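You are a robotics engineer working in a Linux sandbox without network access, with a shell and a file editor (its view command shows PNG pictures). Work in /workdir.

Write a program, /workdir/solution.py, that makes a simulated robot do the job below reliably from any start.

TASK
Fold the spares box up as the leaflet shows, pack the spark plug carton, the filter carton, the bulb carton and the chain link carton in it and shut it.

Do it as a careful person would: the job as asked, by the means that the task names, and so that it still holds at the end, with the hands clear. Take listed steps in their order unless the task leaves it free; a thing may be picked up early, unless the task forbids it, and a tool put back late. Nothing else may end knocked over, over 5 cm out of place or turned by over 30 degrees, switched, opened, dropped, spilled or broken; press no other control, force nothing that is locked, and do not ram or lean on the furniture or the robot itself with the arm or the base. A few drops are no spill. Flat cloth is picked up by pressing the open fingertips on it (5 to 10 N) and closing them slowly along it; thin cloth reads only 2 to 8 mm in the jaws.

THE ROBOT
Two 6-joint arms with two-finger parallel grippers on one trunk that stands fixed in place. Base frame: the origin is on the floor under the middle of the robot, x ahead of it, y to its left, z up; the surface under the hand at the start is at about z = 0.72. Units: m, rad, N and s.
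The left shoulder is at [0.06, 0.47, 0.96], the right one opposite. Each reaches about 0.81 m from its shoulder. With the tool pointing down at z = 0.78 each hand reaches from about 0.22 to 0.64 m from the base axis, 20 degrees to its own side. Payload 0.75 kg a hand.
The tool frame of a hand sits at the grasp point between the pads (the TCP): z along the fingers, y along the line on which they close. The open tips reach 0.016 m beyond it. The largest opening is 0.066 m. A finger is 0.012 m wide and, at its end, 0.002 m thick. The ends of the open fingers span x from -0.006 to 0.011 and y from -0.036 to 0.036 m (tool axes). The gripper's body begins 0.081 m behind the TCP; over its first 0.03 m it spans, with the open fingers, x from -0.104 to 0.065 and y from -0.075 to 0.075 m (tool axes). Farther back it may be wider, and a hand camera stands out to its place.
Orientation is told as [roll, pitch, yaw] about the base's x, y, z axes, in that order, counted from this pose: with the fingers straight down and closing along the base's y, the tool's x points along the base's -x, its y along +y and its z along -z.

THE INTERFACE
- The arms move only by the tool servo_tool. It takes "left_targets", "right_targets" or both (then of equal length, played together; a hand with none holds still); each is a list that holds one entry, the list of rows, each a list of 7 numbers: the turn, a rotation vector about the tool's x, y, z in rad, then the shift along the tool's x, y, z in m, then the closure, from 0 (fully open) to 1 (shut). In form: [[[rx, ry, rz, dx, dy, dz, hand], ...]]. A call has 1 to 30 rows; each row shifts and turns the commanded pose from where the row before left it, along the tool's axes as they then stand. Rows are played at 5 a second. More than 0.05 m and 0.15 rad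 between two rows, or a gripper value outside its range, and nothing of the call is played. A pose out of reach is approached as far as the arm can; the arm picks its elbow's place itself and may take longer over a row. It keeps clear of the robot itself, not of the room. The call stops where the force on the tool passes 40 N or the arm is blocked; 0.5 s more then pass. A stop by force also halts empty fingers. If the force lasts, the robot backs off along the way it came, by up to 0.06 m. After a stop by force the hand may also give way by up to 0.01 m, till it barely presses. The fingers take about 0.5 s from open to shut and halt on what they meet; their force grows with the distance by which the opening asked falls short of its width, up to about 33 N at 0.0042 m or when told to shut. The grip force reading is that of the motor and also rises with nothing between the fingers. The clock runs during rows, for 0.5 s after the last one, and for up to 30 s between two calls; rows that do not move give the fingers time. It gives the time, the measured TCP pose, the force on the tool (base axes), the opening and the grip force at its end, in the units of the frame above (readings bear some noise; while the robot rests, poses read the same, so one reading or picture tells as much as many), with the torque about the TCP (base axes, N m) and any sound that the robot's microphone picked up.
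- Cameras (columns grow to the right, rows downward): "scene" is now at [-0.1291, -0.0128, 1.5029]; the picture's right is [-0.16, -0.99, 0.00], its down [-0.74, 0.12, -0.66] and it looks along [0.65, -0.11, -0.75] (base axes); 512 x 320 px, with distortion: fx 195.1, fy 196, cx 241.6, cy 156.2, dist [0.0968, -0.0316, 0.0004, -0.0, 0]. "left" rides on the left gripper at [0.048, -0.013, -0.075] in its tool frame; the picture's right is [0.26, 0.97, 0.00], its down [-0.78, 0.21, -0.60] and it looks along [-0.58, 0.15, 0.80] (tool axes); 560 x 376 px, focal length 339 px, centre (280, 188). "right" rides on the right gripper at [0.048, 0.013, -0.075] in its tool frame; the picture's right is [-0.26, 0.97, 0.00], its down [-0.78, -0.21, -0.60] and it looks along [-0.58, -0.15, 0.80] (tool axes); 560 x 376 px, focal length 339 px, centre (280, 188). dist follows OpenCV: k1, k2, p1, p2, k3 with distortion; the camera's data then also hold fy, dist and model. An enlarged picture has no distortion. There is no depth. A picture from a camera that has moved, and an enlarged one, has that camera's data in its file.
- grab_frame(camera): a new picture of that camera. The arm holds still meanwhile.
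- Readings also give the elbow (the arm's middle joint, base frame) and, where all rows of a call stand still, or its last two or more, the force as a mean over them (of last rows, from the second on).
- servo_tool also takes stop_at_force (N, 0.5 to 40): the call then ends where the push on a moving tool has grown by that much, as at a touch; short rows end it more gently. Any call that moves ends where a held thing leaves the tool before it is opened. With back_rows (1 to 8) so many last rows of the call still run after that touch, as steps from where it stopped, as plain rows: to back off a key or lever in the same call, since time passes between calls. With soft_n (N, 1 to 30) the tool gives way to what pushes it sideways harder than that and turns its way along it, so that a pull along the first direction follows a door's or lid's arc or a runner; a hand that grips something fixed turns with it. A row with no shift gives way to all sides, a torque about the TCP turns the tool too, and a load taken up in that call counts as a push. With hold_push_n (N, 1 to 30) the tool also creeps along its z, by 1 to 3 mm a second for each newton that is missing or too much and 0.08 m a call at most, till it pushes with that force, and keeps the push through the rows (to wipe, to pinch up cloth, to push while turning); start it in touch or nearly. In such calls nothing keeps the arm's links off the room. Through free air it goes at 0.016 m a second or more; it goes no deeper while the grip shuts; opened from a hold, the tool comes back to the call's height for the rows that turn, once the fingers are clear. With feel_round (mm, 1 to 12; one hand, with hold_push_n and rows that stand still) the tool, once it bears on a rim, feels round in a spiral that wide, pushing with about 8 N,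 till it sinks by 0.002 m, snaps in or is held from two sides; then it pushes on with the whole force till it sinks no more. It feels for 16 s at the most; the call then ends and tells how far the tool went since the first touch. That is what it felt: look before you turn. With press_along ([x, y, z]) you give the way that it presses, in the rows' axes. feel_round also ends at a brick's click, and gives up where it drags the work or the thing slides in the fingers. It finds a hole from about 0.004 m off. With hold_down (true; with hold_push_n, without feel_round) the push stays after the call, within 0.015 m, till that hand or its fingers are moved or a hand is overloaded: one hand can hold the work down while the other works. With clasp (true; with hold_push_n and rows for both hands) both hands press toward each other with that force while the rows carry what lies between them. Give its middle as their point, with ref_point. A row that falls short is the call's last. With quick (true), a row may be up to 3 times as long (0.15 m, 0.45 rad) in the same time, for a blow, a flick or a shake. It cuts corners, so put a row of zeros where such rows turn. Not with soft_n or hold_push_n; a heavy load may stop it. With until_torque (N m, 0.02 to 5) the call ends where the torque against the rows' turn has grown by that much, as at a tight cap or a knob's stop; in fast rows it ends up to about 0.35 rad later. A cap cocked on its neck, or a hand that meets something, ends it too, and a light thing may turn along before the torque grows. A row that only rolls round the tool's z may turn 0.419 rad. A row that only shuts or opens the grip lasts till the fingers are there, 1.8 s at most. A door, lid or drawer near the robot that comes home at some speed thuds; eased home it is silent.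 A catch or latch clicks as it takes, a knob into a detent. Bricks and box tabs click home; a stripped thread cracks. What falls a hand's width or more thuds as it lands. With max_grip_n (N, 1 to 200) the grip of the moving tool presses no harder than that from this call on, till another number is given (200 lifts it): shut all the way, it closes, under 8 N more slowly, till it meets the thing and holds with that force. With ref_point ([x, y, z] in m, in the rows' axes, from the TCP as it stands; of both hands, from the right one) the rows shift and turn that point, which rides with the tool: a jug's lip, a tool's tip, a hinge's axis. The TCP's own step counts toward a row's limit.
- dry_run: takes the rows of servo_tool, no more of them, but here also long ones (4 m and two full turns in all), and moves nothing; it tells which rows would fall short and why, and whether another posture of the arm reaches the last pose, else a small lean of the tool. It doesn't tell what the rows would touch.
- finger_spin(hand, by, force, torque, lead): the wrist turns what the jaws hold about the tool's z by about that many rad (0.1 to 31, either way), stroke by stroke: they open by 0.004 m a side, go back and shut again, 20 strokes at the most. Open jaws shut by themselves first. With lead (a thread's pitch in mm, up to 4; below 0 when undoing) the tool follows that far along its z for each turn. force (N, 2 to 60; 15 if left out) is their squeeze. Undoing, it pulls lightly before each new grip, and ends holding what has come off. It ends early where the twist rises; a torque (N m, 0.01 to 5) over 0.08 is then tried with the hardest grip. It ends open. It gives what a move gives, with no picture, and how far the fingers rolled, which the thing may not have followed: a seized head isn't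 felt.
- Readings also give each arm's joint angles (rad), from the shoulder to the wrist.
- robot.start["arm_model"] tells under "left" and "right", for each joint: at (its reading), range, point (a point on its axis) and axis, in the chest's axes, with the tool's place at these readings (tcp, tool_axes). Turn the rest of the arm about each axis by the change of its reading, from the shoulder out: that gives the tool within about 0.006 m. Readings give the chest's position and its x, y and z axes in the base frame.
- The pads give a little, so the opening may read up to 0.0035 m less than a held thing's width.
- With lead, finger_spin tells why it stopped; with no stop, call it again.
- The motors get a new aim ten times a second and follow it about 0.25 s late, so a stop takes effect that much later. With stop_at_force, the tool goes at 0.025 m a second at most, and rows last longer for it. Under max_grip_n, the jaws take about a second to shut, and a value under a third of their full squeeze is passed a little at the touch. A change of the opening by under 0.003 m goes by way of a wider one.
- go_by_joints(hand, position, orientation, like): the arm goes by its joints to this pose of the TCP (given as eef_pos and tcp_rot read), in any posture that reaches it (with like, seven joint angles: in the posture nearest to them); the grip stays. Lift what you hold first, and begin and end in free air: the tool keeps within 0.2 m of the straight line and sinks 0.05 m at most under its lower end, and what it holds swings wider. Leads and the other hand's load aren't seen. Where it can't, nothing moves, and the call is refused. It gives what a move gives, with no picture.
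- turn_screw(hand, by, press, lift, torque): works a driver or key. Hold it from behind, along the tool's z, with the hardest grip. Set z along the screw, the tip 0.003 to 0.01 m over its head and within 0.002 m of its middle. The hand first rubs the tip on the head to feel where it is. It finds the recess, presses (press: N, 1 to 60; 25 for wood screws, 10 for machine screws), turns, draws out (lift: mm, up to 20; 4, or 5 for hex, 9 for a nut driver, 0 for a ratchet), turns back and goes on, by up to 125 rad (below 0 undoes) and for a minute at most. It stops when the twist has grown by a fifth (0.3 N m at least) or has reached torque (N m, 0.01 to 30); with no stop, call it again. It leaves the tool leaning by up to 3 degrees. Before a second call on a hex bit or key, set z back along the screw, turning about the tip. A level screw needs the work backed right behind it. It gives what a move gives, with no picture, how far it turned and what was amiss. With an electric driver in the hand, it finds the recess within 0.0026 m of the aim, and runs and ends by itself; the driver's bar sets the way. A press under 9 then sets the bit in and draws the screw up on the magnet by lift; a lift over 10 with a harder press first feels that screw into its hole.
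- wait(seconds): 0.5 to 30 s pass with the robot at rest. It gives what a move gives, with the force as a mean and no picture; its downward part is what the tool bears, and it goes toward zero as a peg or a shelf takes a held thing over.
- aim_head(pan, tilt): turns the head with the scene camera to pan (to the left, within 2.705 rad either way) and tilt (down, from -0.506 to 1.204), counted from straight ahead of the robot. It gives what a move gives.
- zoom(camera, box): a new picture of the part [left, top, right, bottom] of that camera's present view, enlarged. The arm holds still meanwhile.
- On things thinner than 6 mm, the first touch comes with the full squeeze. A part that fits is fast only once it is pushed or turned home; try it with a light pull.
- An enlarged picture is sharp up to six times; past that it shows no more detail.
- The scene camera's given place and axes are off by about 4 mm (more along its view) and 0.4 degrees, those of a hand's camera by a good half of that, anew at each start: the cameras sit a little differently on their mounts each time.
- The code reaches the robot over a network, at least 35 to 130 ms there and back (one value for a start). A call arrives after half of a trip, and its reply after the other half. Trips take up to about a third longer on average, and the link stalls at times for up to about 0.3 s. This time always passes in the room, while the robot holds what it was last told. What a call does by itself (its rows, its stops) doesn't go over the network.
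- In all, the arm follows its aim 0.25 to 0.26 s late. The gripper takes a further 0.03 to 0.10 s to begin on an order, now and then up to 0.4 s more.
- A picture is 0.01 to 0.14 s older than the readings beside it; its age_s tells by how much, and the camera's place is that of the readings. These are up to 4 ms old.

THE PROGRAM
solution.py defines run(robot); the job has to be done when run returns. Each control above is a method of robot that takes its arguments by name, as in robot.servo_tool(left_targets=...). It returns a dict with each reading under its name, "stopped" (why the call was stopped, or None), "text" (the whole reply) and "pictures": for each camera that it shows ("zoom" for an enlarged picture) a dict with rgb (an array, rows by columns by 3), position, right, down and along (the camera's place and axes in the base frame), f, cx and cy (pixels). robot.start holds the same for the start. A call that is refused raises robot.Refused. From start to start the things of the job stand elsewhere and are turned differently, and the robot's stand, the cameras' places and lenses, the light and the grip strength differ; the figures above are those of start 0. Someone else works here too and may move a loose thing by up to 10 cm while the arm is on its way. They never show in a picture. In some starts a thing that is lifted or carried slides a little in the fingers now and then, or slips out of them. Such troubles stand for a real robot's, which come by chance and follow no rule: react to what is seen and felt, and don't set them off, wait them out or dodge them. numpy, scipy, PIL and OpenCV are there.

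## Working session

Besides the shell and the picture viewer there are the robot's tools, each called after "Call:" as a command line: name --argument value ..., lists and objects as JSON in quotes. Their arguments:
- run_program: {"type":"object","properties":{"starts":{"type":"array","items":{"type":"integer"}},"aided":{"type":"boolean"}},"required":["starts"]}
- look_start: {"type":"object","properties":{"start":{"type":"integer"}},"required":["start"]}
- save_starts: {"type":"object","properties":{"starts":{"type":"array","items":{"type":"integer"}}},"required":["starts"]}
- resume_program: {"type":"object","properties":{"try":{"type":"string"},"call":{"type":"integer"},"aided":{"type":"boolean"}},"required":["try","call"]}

Start 0 reads:
t: 0.0
left_eef_pos: [0.4238, 0.2081, 0.9484]
left_tcp_rot: [0.014, 0.019, -0.004]
left_ft_force: [0.6, 0.7, -0.3]
left_moment: [0.02, -0.02, 0.02]
left_opening: 0.0659
left_gripper_force: 0.1
left_joint angles: [0.625, 0.361, 0.0, 1.449, 0.0, 1.356, 0.62]
left_elbow: [0.191, 0.375, 1.22]
right_eef_pos: [0.2787, -0.0719, 0.9452]
right_tcp_rot: [-0.019, 0.009, 0.007]
right_ft_force: [0.4, -0.6, -0.5]
right_moment: [0.02, -0.02, -0.01]
right_opening: 0.0659
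right_gripper_force: 0.0
right_joint angles: [1.068, 0.38, 0.0, 1.429, 0.0, 1.351, 1.061]
right_elbow: [0.1399, -0.3239, 1.216]
chest position: [-0.0002, 0.0, 0.96]
chest axes: [[1.0, 0.0004, 0.0], [-0.0004, 1.0, 0.0], [0.0, 0.0, 1.0]]
head pan, tilt: [-0.162, 0.85]
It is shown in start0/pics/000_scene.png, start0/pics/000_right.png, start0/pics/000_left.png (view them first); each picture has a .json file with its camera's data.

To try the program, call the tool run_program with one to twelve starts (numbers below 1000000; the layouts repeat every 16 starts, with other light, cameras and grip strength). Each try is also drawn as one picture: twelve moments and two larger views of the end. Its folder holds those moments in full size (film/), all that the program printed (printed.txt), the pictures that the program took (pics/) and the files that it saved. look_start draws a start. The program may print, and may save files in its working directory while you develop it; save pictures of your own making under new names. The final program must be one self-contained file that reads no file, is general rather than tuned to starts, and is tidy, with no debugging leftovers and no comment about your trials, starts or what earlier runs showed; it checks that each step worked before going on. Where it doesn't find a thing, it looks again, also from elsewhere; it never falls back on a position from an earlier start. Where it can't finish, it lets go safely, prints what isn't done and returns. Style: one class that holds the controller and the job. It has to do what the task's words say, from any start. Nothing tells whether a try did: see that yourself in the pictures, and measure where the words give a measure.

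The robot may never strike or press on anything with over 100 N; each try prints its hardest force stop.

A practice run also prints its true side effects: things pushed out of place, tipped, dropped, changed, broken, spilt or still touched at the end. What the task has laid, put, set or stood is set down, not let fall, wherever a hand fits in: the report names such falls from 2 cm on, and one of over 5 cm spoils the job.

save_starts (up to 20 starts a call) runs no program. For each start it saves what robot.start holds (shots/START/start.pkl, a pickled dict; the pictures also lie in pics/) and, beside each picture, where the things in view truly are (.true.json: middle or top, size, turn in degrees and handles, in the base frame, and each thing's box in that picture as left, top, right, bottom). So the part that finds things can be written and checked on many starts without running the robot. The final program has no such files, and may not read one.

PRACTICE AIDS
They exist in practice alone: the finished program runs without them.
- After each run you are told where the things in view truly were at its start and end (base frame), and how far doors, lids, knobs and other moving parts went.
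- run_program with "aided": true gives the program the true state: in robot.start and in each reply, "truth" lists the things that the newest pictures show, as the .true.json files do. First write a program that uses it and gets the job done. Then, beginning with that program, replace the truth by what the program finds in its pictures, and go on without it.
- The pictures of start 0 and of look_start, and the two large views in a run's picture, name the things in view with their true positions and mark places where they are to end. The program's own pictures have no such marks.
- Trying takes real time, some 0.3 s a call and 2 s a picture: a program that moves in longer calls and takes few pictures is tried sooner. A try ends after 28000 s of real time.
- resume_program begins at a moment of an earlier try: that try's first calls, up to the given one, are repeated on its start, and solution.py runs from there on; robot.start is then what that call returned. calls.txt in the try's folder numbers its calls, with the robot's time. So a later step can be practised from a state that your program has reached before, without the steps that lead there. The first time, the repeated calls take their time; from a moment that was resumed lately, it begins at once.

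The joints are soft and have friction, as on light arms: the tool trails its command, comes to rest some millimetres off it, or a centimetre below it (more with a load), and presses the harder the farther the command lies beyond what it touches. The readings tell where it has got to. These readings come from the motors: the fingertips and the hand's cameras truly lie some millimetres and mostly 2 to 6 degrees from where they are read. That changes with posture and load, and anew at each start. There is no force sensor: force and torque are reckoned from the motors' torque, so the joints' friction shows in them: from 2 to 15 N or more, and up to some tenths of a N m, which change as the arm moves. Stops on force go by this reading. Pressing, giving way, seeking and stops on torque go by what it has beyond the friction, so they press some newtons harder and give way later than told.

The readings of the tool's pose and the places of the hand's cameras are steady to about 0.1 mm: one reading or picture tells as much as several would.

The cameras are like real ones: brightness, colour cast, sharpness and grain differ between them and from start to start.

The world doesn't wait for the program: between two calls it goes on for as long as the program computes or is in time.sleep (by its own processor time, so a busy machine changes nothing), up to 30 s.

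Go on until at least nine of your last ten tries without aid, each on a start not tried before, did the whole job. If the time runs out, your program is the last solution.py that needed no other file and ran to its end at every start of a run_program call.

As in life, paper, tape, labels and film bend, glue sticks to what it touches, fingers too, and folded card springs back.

```bash
cd /workdir; ls -laR . | head -50; cat start0/pics/*.json; nproc; free -g; python3 --version
```

```text
.:
total 16
drwxr-xr-x  4 agent agent 4096 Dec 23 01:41 .
drwxr-xr-x 22 root  root  4096 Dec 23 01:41 ..
drwxr-xr-x  2 agent agent 4096 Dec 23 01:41 pics
drwxr-xr-x  3 agent agent 4096 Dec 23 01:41 start0

./pics:
total 8
drwxr-xr-x 2 agent agent 4096 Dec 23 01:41 .
drwxr-xr-x 4 agent agent 4096 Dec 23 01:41 ..

./start0:
total 12
drwxr-xr-x 3 agent agent 4096 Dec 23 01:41 .
drwxr-xr-x 4 agent agent 4096 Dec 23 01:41 ..
drwxr-xr-x 2 agent agent 4096 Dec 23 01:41 pics

./start0/pics:
total 896
drwxr-xr-x 2 agent agent   4096 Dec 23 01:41 .
drwxr-xr-x 3 agent agent   4096 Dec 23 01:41 ..
-rw-r--r-- 1 agent agent    196 Jan  1  1970 000_left.json
-rw-r--r-- 1 agent agent 313643 Jan  1  1970 000_left.png
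-rw-r--r-- 1 agent agent    199 Jan  1  1970 000_right.json
-rw-r--r-- 1 agent agent 288094 Jan  1  1970 000_right.png
-rw-r--r-- 1 agent agent    277 Jan  1  1970 000_scene.json
-rw-r--r-- 1 agent agent 288972 Jan  1  1970 000_scene.png
{"position": [0.3771, 0.196, 1.0244], "right": [-0.2531, 0.9673, 0.018], "down": [0.7872, 0.1951, 0.5851], "along": [0.5623, 0.1622, -0.8108], "f": 338.7, "cx": 280.0, "cy": 188.0, "age_s": 0.072}{"position": [0.2325, -0.0567, 1.0208], "right": [0.249, 0.9683, -0.0209], "down": [0.7819, -0.1883, 0.5943], "along": [0.5714, -0.1642, -0.804], "f": 338.7, "cx": 280.0, "cy": 188.0, "age_s": 0.086}{"position": [-0.1291, -0.0128, 1.5029], "right": [-0.1617, -0.9868, 0.0], "down": [-0.7419, 0.1215, -0.6595], "along": [0.6508, -0.1066, -0.7517], "f": 195.1, "cx": 241.6, "cy": 156.2, "fy": 196.0, "dist": [0.0968, -0.0316, 0.0004, -0.0, 0], "model": "radial", "age_s": 0.094}2
               total        used        free      shared  buff/cache   available
Mem:               3           0           3           0           0           3
Swap:              0           0           0
Python 3.13.15
```

View /workdir/start0/pics/000_scene.png

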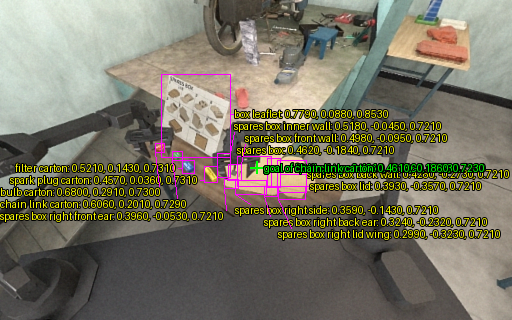

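View /workdir/start0/pics/000_right.png

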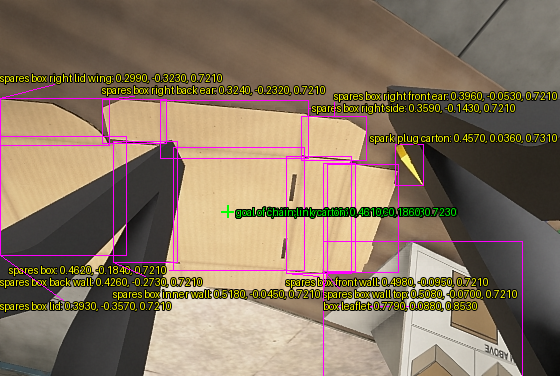

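View /workdir/start0/pics/000_left.png

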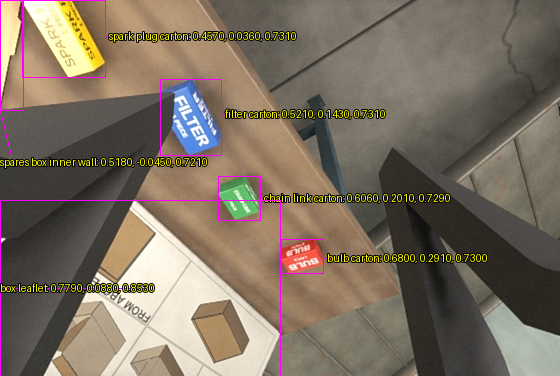

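Call:
save_starts --starts '[0,1,2,3,4,5,6,7,8,9,10,11,12,13,14,15]'

```text
shots/0: start.pkl, pics/000_scene.true.json, pics/000_right.true.json, pics/000_left.true.json
shots/1: start.pkl, pics/000_scene.true.json, pics/000_right.true.json, pics/000_left.true.json
shots/2: start.pkl, pics/000_scene.true.json, pics/000_right.true.json, pics/000_left.true.json
shots/3: start.pkl, pics/000_scene.true.json, pics/000_right.true.json, pics/000_left.true.json
shots/4: start.pkl, pics/000_scene.true.json, pics/000_right.true.json, pics/000_left.true.json
shots/5: start.pkl, pics/000_scene.true.json, pics/000_right.true.json, pics/000_left.true.json
shots/6: start.pkl, pics/000_scene.true.json, pics/000_right.true.json, pics/000_left.true.json
shots/7: start.pkl, pics/000_scene.true.json, pics/000_right.true.json, pics/000_left.true.json
shots/8: start.pkl, pics/000_scene.true.json, pics/000_right.true.json, pics/000_left.true.json
shots/9: start.pkl, pics/000_scene.true.json, pics/000_right.true.json, pics/000_left.true.json
shots/10: start.pkl, pics/000_scene.true.json, pics/000_right.true.json, pics/000_left.true.json
shots/11: start.pkl, pics/000_scene.true.json, pics/000_right.true.json, pics/000_left.true.json
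shots/12: start.pkl, pics/000_scene.true.json, pics/000_right.true.json, pics/000_left.true.json
shots/13: start.pkl, pics/000_scene.true.json, pics/000_right.true.json, pics/000_left.true.json
shots/14: start.pkl, pics/000_scene.true.json, pics/000_right.true.json, pics/000_left.true.json
shots/15: start.pkl, pics/000_scene.true.json, pics/000_right.true.json, pics/000_left.true.json
```

```bash
cd /workdir; cat > solution.py <<'EOF'
import numpy as np
from PIL import Image
def run(robot):
    s = robot.start
    for k,v in s.items():
        if k not in ('pictures',):
            print(k, ':', v)
    print([m for m in dir(robot) if not m.startswith('_')])
    for i,b in enumerate([[155,68,240,160],[158,70,200,115],[190,70,232,115],[165,105,207,150],[192,100,234,145],[215,140,320,215]]):
        r = robot.zoom(camera='scene', box=b)
        p = r['pictures']['zoom']
        print({k:v for k,v in p.items() if k!='rgb'}, p['rgb'].shape)
    print(r['text'])
EOF
```

```text
(no output)
```

Call:
run_program --starts '[0]' --aided true

```text
start 0: the program ran to its end; ended at 0 s after 6 calls; force stops 0; side effects: none; picture: runs/002_start0/film.png
truly, at the start (base frame, m): spares box middle [0.462, -0.184, 0.721], turned 158.0 degrees; spark plug carton middle [0.457, 0.036, 0.731], turned -154.0 degrees; spares box inside top [0.461, -0.186, 0.723], turned 158.0 degrees; filter carton middle [0.521, 0.143, 0.731], turned 33.0 degrees; bulb carton middle [0.68, 0.291, 0.73], turned -55.0 degrees; chain link carton middle [0.606, 0.201, 0.729], turned 35.0 degrees; spares box right side middle [0.359, -0.143, 0.721], turned to 0.0 degrees (shut 90.0, open 0.0); spares box right front ear middle [0.396, -0.053, 0.721], turned to -0.0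 degrees (shut 90.0, open 0.0); spares box right back ear middle [0.324, -0.232, 0.721], turned to 0.0 degrees (shut 90.0, open 0.0); spares box front wall middle [0.498, -0.095, 0.721], turned to -0.0 degrees (shut 90.0, open 0.0); spares box wall top middle [0.508, -0.07, 0.721], turned to -0.0 degrees (shut 90.0, open 0.0); spares box inner wall middle [0.518, -0.045, 0.721], turned to -0.0 degrees (shut 90.0, open 0.0); spares box back wall middle [0.426, -0.273, 0.721], turned to -0.0 degrees (shut 90.0, open 0.0); spares box right lid wing middle [0.299, -0.323, 0.721], turned to 0.0 degrees (shut 90.0, open 0.0); spares box lid middle [0.393, -0.357, 0.721], turned to -0.0 degrees (shut 90.0, open 0.0); box leaflet middle [0.779, 0.088, 0.853], turned -136.0 degrees
truly, at the end (base frame, m): spares box middle [0.462, -0.184, 0.721], turned 158.0 degrees; spark plug carton middle [0.457, 0.036, 0.731], turned -154.0 degrees; spares box inside top [0.461, -0.186, 0.723], turned 158.0 degrees; filter carton middle [0.521, 0.143, 0.731], turned 33.0 degrees; bulb carton middle [0.68, 0.291, 0.73], turned -55.0 degrees; chain link carton middle [0.606, 0.201, 0.729], turned 35.0 degrees; spares box right side middle [0.359, -0.143, 0.721], turned to 0.0 degrees (shut 90.0, open 0.0); spares box right front ear middle [0.396, -0.053, 0.721], turned to -0.0 degrees (shut 90.0, open 0.0); spares box right back ear middle [0.324, -0.232, 0.721], turned to 0.0 degrees (shut 90.0, open 0.0); spares box front wall middle [0.498, -0.095, 0.721], turned to -0.0 degrees (shut 90.0, open 0.0); spares box wall top middle [0.508, -0.07, 0.721], turned to -0.0 degrees (shut 90.0, open 0.0); spares box inner wall middle [0.518, -0.045, 0.721], turned to -0.0 degrees (shut 90.0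, open 0.0); spares box back wall middle [0.426, -0.273, 0.721], turned to -0.0 degrees (shut 90.0, open 0.0); spares box right lid wing middle [0.299, -0.323, 0.721], turned to 0.0 degrees (shut 90.0, open 0.0); spares box lid middle [0.393, -0.357, 0.721], turned to -0.0 degrees (shut 90.0, open 0.0); box leaflet middle [0.779, 0.088, 0.853], turned -136.0 degrees
truly, parts that move: spares box right side turns from 90 (shut) to 0 (open) degrees: 0 at the start, 0 to 0 on the way, 0 at the end; spares box right front ear turns from 90 (shut) to 0 (open) degrees: -0 at the start, -0 to -0 on the way, -0 at the end; spares box right back ear turns from 90 (shut) to 0 (open) degrees: 0 at the start, 0 to 0 on the way, 0 at the end; spares box front wall turns from 90 (shut) to 0 (open) degrees: -0 at the start, -0 to -0 on the way, -0 at the end; spares box wall top turns from 90 (shut) to 0 (open) degrees: -0 at the start, -0 to -0 on the way, -0 at the end; spares box inner wall turns from 90 (shut) to 0 (open) degrees: -0 at the start, -0 to -0 on the way, -0 at the end; spares box back wall turns from 90 (shut) to 0 (open) degrees: -0 at the start, -0 to -0 on the way, -0 at the end; spares box right lid wing turns from 90 (shut) to 0 (open) degrees: 0 at the start, 0 to 0 on the way, 0 at the end
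 False, False], 'tcp': [0.4239, 0.2081, -0.0115], 'tool_axes': [[-0.9998, 0.0037, 0.0191], [0.004, 0.9999, 0.0146], [-0.0191, 0.0147, -0.9997]]}, 'right': {'at': [1.06867, 0.38118, 0.0, 1.43012, -0.0007, 1.35106, 1.06186], 'range': [[-3.05433, 3.05433], [-1.81514, 1.22173], [0.0, 0.0], [0.03491, 3.10669], [-3.05433, 3.05433], [-1.8326, 2.19911], [-3.05433, 3.05433]], 'point': [[0.06, -0.47, -0.048], [0.06, -0.47, 0.0], [0.06, -0.47, 0.0], [0.1403, -0.3237, 0.2563], [0.2338, -0.1534, 0.2087], [0.2806, -0.0683, 0.1848], [0.2796, -0.0703, 0.0801]], 'axis': [[0.0, 0.0, 1.0], [-0.8765, 0.4813, 0.0], [0.0, 0.0, 0.0], [-0.8765, 0.4813, 0.0], [0.4675, 0.8513, -0.2382], [-0.8766, 0.4812, -0.0006], [-0.0095, -0.0186, -0.9998]], 'slides': [False, False, False, False, False, False, False], 'tcp': [0.2788, -0.072, -0.0149], 'tool_axes': [[-0.9999, -0.0061, 0.0088], [-0.0062, 0.9998, -0.0185], [-0.0087, -0.0186, -0.9998]]}}
['Refused', 'start']
{'position': array([-0.1291, -0.0128,  1.5029]), 'right': array([-0.162 , -0.9868,  0.    ]), 'down': array([-0.7418,  0.1217, -0.6595]), 'along': array([ 0.6508, -0.1068, -0.7517]), 'f': 692.5, 'cx': 409.7, 'cy': 306.4, 'age_s': 0.068} (320, 512, 3)
{'position': array([-0.1291, -0.0128,  1.5029]), 'right': array([-0.1621, -0.9868,  0.    ]), 'down': array([-0.7418,  0.1218, -0.6595]), 'along': array([ 0.6507, -0.1069, -0.7517]), 'f': 1420.6, 'cx': 702.9, 'cy': 612.8, 'age_s': 0.084} (320, 512, 3)
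{'position': array([-0.1291, -0.0128,  1.5029]), 'right': array([-0.1621, -0.9868,  0.    ]), 'down': array([-0.7418,  0.1219, -0.6595]), 'along': array([ 0.6507, -0.1069, -0.7517]), 'f': 1425.8, 'cx': 477.1, 'cy': 616.9, 'age_s': 0.068} (320, 512, 3)
{'position': array([-0.1291, -0.0128,  1.5029]), 'right': array([-0.1621, -0.9868,  0.    ]), 'down': array([-0.7418,  0.1219, -0.6595]), 'along': array([ 0.6507, -0.1069, -0.7517]), 'f': 1405.1, 'cx': 651.7, 'cy': 363.6, 'age_s': 0.074} (320, 512, 3)
{'position': array([-0.1291, -0.0128,  1.5029]), 'right': array([-0.1621, -0.9868,  0.    ]), 'down': array([-0.7418,  0.1219, -0.6595]), 'along': array([ 0.6507, -0.1069, -0.7517]), 'f': 1405.1, 'cx': 460.5, 'cy': 399.7, 'age_s': 0.091} (320, 512, 3)
{'position': array([-0.1291, -0.0128,  1.5029]), 'right': array([-0.1621, -0.9868,  0.    ]), 'down': array([-0.7418,  0.1218, -0.6595]), 'along': array([ 0.6507, -0.1069, -0.7517]), 'f': 843.0, 'cx': 146.3, 'cy': 69.5, 'age_s': 0.074} (320, 512, 3)
4.32 times; it has an f, cx and cy of its own
```

```bash
cd /workdir; cat shots/0/pics/000_scene.true.json | python3 -m json.tool --compact | head -c 8000
```

```text
{"time_s":0.0,"things":[{"name":"spares box","centre":[0.462,-0.184,0.721],"size":[0.173,0.143,0.003],"yaw":158.0,"tilt":0,"foot_top_z":[0.72,0.723],"box":[237,156,271,186]},{"name":"spark plug carton","centre":[0.457,0.036,0.731],"size":[0.085,0.024,0.022],"yaw":-154.0,"tilt":0,"foot_top_z":[0.72,0.742],"box":[204,166,217,182]},{"name":"spares box inside","top":[0.461,-0.186,0.723],"size":[0.146,0.106],"yaw":158.0},{"name":"filter carton","centre":[0.521,0.143,0.731],"size":[0.06,0.032,0.022],"yaw":33.0,"tilt":0,"foot_top_z":[0.72,0.742],"box":[182,160,194,173]},{"name":"bulb carton","centre":[0.68,0.291,0.73],"size":[0.045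,0.028,0.02],"yaw":-55.0,"tilt":0,"foot_top_z":[0.72,0.74],"box":[155,143,164,152]},{"name":"chain link carton","centre":[0.606,0.201,0.729],"size":[0.04,0.03,0.018],"yaw":35.0,"tilt":0,"foot_top_z":[0.72,0.738],"box":[172,151,182,160]},{"name":"spares box right side","centre":[0.359,-0.143,0.721],"moves":"turns","axis":[0.37,0.93,0.0],"pivot":[0.382,-0.152,0.721],"now":0.0,"shut_open":[90.0,0.0],"box":[235,180,266,194]},{"name":"spares box right front ear","centre":[0.396,-0.053,0.721],"handles":[[0.408,-0.033,0.721]],"moves":"turns","axis":[0.93,-0.37,0.0],"pivot":[0.384,-0.08,0.721],"now":-0.0,"shut_open":[90.0,0.0],"box":[224,179,238,188]},{"name":"spares box right back ear","centre":[0.324,-0.232,0.721],"handles":[[0.32,-0.252,0.721]],"moves":"turns","axis":[-0.93,0.37,0.0],"pivot":[0.333,-0.206,0.721],"now":0.0,"shut_open":[90.0,0.0],"box":[264,186,277,196]},{"name":"spares box front wall","centre":[0.498,-0.095,0.721],"moves":"turns","axis":[0.93,-0.37,0.0],"pivot":[0.489,-0.118,0.721],"now":-0.0,"shut_open":[90.0,0.0],"box":[228,164,241,180]},{"name":"spares box wall top","centre":[0.508,-0.07,0.721],"moves":"turns","axis":[0.93,-0.37,0.0],"pivot":[0.507,-0.073,0.721],"now":-0.0,"shut_open":[90.0,0.0]},{"name":"spares box inner wall","centre":[0.518,-0.045,0.721],"handles":[[0.524,-0.03,0.721]],"moves":"turns","axis":[0.93,-0.37,0.0],"pivot":[0.509,-0.067,0.721],"now":-0.0,"shut_open":[90.0,0.0],"box":[217,153,230,177]},{"name":"spares box back wall","centre":[0.426,-0.273,0.721],"moves":"turns","axis":[-0.93,0.37,0.0],"pivot":[0.435,-0.251,0.721],"now":-0.0,"shut_open":[90.0,0.0],"box":[267,158,280,187]},{"name":"spares box right lid wing","centre":[0.299,-0.323,0.721],"handles":[[0.282,-0.328,0.721]],"moves":"turns","axis":[0.37,0.93,0.0],"pivot":[0.317,-0.327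,0.721],"now":0.0,"shut_open":[90.0,0.0],"box":[278,186,305,199]},{"name":"spares box lid","centre":[0.393,-0.357,0.721],"moves":"turns","axis":[-0.93,0.37,0.0],"pivot":[0.418,-0.295,0.721],"now":-0.0,"shut_open":[90.0,0.0],"box":[277,160,306,192]},{"name":"box leaflet","centre":[0.779,0.088,0.853],"size":[0.42,0.193,0.265],"yaw":-136.0,"tilt":0,"foot_top_z":[0.72,0.985],"box":[161,74,230,157]}]}
```

```bash
cd /workdir; ls -R runs/002_start0; head -c 5000 runs/002_start0/printed.txt; echo; grep arm_model runs/002_start0/printed.txt
```

```text
runs/002_start0:
calls.txt
film
film.png
pics
printed.txt
solution.py

runs/002_start0/film:
00_0s.png
01_0s.png
02_0s.png
03_0s.png
04_0s.png
05_0s.png
06_0s.png
07_0s.png
08_0s.png
09_0s.png
10_0s.png
11_0s.png

runs/002_start0/pics:
000_left.json
000_left.png
000_right.json
000_right.png
000_scene.json
000_scene.png
001_zoom.json
001_zoom.png
002_zoom.json
002_zoom.png
003_zoom.json
003_zoom.png
004_zoom.json
004_zoom.png
005_zoom.json
005_zoom.png
006_zoom.json
006_zoom.png
stopped : None
text : t: 0.0
left_eef_pos: [0.4238, 0.2081, 0.9484]
left_tcp_rot: [0.014, 0.019, -0.004]
left_ft_force: [0.6, 0.7, -0.3]
left_moment: [0.02, -0.02, 0.02]
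left_opening: 0.0659
left_gripper_force: 0.1
left_joint angles: [0.625, 0.361, 0.0, 1.449, 0.0, 1.356, 0.62]
left_elbow: [0.191, 0.375, 1.22]
right_eef_pos: [0.2787, -0.0719, 0.9452]
right_tcp_rot: [-0.019, 0.009, 0.007]
right_ft_force: [0.4, -0.6, -0.5]
right_moment: [0.02, -0.02, -0.01]
right_opening: 0.0659
right_gripper_force: 0.0
right_joint angles: [1.068, 0.38, 0.0, 1.429, 0.0, 1.351, 1.061]
right_elbow: [0.1399, -0.3239, 1.216]
chest position: [-0.0002, 0.0, 0.96]
chest axes: [[1.0, 0.0004, 0.0], [-0.0004, 1.0, 0.0], [0.0, 0.0, 1.0]]
head pan, tilt: [-0.162, 0.85]
t : 0.0
left_eef_pos : [0.4238, 0.2081, 0.9484]
left_tcp_rot : [0.014, 0.019, -0.004]
left_ft_force : [0.6, 0.7, -0.3]
left_moment : [0.02, -0.02, 0.02]
left_opening : 0.0659
left_gripper_force : 0.1
left_joint angles : [0.625, 0.361, 0.0, 1.449, 0.0, 1.356, 0.62]
left_elbow : [0.191, 0.375, 1.22]
right_eef_pos : [0.2787, -0.0719, 0.9452]
right_tcp_rot : [-0.019, 0.009, 0.007]
right_ft_force : [0.4, -0.6, -0.5]
right_moment : [0.02, -0.02, -0.01]
right_opening : 0.0659
right_gripper_force : 0.0
right_joint angles : [1.068, 0.38, 0.0, 1.429, 0.0, 1.351, 1.061]
right_elbow : [0.1399, -0.3239, 1.216]
chest position : [-0.0002, 0.0, 0.96]
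chest axes : [[1.0, 0.0004, 0.0], [-0.0004, 1.0, 0.0], [0.0, 0.0, 1.0]]
head pan, tilt : [-0.162, 0.85]
truth : [{'name': 'spares box', 'centre': [0.462, -0.184, 0.721], 'size': [0.173, 0.143, 0.003], 'yaw': 158.0, 'tilt': 0, 'foot_top_z': [0.72, 0.723]}, {'name': 'spark plug carton', 'centre': [0.457, 0.036, 0.731], 'size': [0.085, 0.024, 0.022], 'yaw': -154.0, 'tilt': 0, 'foot_top_z': [0.72, 0.742]}, {'name': 'spares box inside', 'top': [0.461, -0.186, 0.723], 'size': [0.146, 0.106], 'yaw': 158.0}, {'name': 'filter carton', 'centre': [0.521, 0.143, 0.731], 'size': [0.06, 0.032, 0.022], 'yaw': 33.0, 'tilt': 0, 'foot_top_z': [0.72, 0.742]}, {'name': 'bulb carton', 'centre': [0.68, 0.291, 0.73], 'size': [0.045, 0.028, 0.02], 'yaw': -55.0, 'tilt': 0, 'foot_top_z': [0.72, 0.74]}, {'name': 'chain link carton', 'centre': [0.606, 0.201, 0.729], 'size': [0.04, 0.03, 0.018], 'yaw': 35.0, 'tilt': 0, 'foot_top_z': [0.72, 0.738]}, {'name': 'spares box right side', 'centre': [0.359, -0.143, 0.721], 'moves': 'turns', 'axis': [0.37, 0.93, 0.0], 'pivot': [0.382, -0.152, 0.721], 'now': 0.0, 'shut_open': [90.0, 0.0]}, {'name': 'spares box right front ear', 'centre': [0.396, -0.053, 0.721], 'handles': [[0.408, -0.033, 0.721]], 'moves': 'turns', 'axis': [0.93, -0.37, 0.0], 'pivot': [0.384, -0.08, 0.721], 'now': -0.0, 'shut_open': [90.0, 0.0]}, {'name': 'spares box right back ear', 'centre': [0.324, -0.232, 0.721], 'handles': [[0.32, -0.252, 0.721]], 'moves': 'turns', 'axis': [-0.93, 0.37, 0.0], 'pivot': [0.333, -0.206, 0.721], 'now': 0.0, 'shut_open': [90.0, 0.0]}, {'name': 'spares box front wall', 'centre': [0.498, -0.095, 0.721], 'moves': 'turns', 'axis': [0.93, -0.37, 0.0], 'pivot': [0.489, -0.118, 0.721], 'now': -0.0, 'shut_open': [90.0, 0.0]}, {'name': 'spares box wall top', 'centre':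 [0.508, -0.07, 0.721], 'moves': 'turns', 'axis': [0.93, -0.37, 0.0], 'pivot': [0.507, -0.073, 0.721], 'now': -0.0, 'shut_open': [90.0, 0.0]}, {'name': 'spares box inner wall', 'centre': [0.518, -0.045, 0.721], 'handles': [[0.524, -0.03, 0.721]], 'moves': 'turns', 'axis': [0.93, -0.37, 0.0], 'pivot': [0.509, -0.067, 0.721], 'now': -0.0, 'shut_open': [90.0, 0.0]}, {'name': 'spares box back wall', 'centre': [0.426, -0.273, 0.721], 'moves': 'turns', 'axis': [-0.93, 0.37, 0.0], 'pivot': [0.435, -0.251, 0.721], 'now': -0.0, 'shut_open': [90.0, 0.0]}, {'name': 'spares box right lid wing', 'centre': [0.299, -0.323, 0.721], 'handles': [[0.282, -0.328, 0.721]], 'moves': 'turns', 'axis': [0.37, 0.93, 0.0], 'pivot': [0.317, -0.327, 0.721], 'now': 0.0, 'shut_open': [90.0, 0.0]}, {'name': 'spares box lid', 'centre': [0.393, -0.357, 0.721], 'moves': 'turns', 'axis': [-0.93, 0.37, 0.0], 'pivot': [0.418, -0.295, 0.721], 'now': -0.0, 'shut_open': [90.0, 0.0]}, {'name': 'box leaflet', 'centre': [0.779, 0.088, 0.853], 'size': [0.42, 0.193, 0.265], 'yaw': -136.0, 'tilt': 0, 'foot_top_z': [0.72, 0.985]}]
arm_model : {'left': {'at': [0.62396, 0.36181, 0.0, 1.44897, -0.00035, 1.3556, 0.61942], 'range': [[-3.05433, 3.05433], [-1.81514, 1.22173], [0.0, 0.0], [0.03491, 3.10669], [-3.05433, 3.05433], [-1.8326, 2.19911], [-3.05433, 3.05433]], 'point': [[0.06, 0.47, -0.048], [0.06, 0.47, 0.0], [0.06, 0.47, 0.0], [0.1914, 0.3754, 0.2595], [0.349, 0.2619, 0.212], [0.4278, 0.2052, 0.1882], [0.4258, 0.2067, 0.0835]], 'axis': [[0.0, 0.0, -1.0], [0.5843, 0.8115, 0.0], [0.0, 0.0, 0.0], [0.5843, 0.8115, 0.0], [-0.7883, 0.5676, 0.2376], [0.5844, 0.8115, 0.0003], [0.0199, -0.0147, 0.9997]], 'slides': [False, False, False, False, False, False, False], 'tcp': [0.4239, 0.2081, -0.0115], 'tool_axes': [[-0.9998, 0.0037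,
arm_model : {'left': {'at': [0.62396, 0.36181, 0.0, 1.44897, -0.00035, 1.3556, 0.61942], 'range': [[-3.05433, 3.05433], [-1.81514, 1.22173], [0.0, 0.0], [0.03491, 3.10669], [-3.05433, 3.05433], [-1.8326, 2.19911], [-3.05433, 3.05433]], 'point': [[0.06, 0.47, -0.048], [0.06, 0.47, 0.0], [0.06, 0.47, 0.0], [0.1914, 0.3754, 0.2595], [0.349, 0.2619, 0.212], [0.4278, 0.2052, 0.1882], [0.4258, 0.2067, 0.0835]], 'axis': [[0.0, 0.0, -1.0], [0.5843, 0.8115, 0.0], [0.0, 0.0, 0.0], [0.5843, 0.8115, 0.0], [-0.7883, 0.5676, 0.2376], [0.5844, 0.8115, 0.0003], [0.0199, -0.0147, 0.9997]], 'slides': [False, False, False, False, False, False, False], 'tcp': [0.4239, 0.2081, -0.0115], 'tool_axes': [[-0.9998, 0.0037, 0.0191], [0.004, 0.9999, 0.0146], [-0.0191, 0.0147, -0.9997]]}, 'right': {'at': [1.06867, 0.38118, 0.0, 1.43012, -0.0007, 1.35106, 1.06186], 'range': [[-3.05433, 3.05433], [-1.81514, 1.22173], [0.0, 0.0], [0.03491, 3.10669], [-3.05433, 3.05433], [-1.8326, 2.19911], [-3.05433, 3.05433]], 'point': [[0.06, -0.47, -0.048], [0.06, -0.47, 0.0], [0.06, -0.47, 0.0], [0.1403, -0.3237, 0.2563], [0.2338, -0.1534, 0.2087], [0.2806, -0.0683, 0.1848], [0.2796, -0.0703, 0.0801]], 'axis': [[0.0, 0.0, 1.0], [-0.8765, 0.4813, 0.0], [0.0, 0.0, 0.0], [-0.8765, 0.4813, 0.0], [0.4675, 0.8513, -0.2382], [-0.8766, 0.4812, -0.0006], [-0.0095, -0.0186, -0.9998]], 'slides': [False, False, False, False, False, False, False], 'tcp': [0.2788, -0.072, -0.0149], 'tool_axes': [[-0.9999, -0.0061, 0.0088], [-0.0062, 0.9998, -0.0185], [-0.0087, -0.0186, -0.9998]]}}
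```

View /workdir/runs/002_start0/film.png

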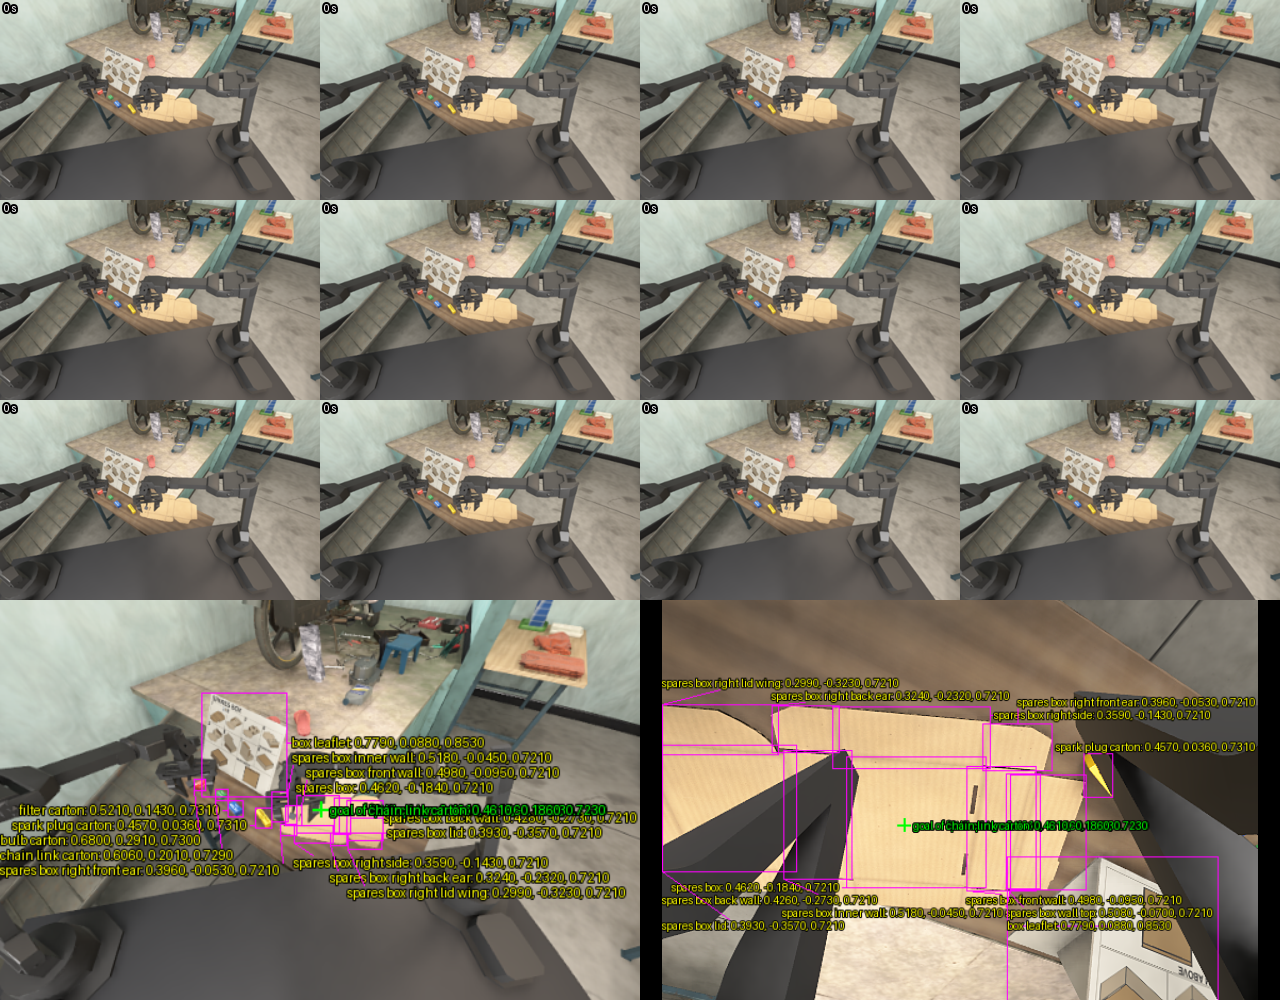

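```bash
cd /workdir; mkdir -p tools tmp; cat > tools/mont.py <<'EOF'
import sys
from PIL import Image, ImageDraw
def mont(files, out, cols=3, scale=1.0, label=True):
    ims=[Image.open(f).convert('RGB') for f in files]
    w=int(max(i.width for i in ims)*scale); h=int(max(i.height for i in ims)*scale)
    rows=(len(ims)+cols-1)//cols
    M=Image.new('RGB',(w*cols,h*rows))
    for k,(i,f) in enumerate(zip(ims,files)):
        i=i.resize((int(i.width*scale),int(i.height*scale)),Image.LANCZOS)
        if label:
            d=ImageDraw.Draw(i); t='/'.join(f.split('/')[-3::2]); d.rectangle([0,0,6*len(t)+4,12],fill=(0,0,0)); d.text((2,0),t,fill=(255,255,0))
        M.paste(i,((k%cols)*w,(k//cols)*h))
    M.save(out)
if __name__=='__main__':
    mont(sys.argv[4:],sys.argv[1],int(sys.argv[2]),float(sys.argv[3]))
EOF
python3 tools/mont.py tmp/m.png 2 1.5 runs/002_start0/pics/00[1-6]_zoom.png
```

```text
(no output)
```

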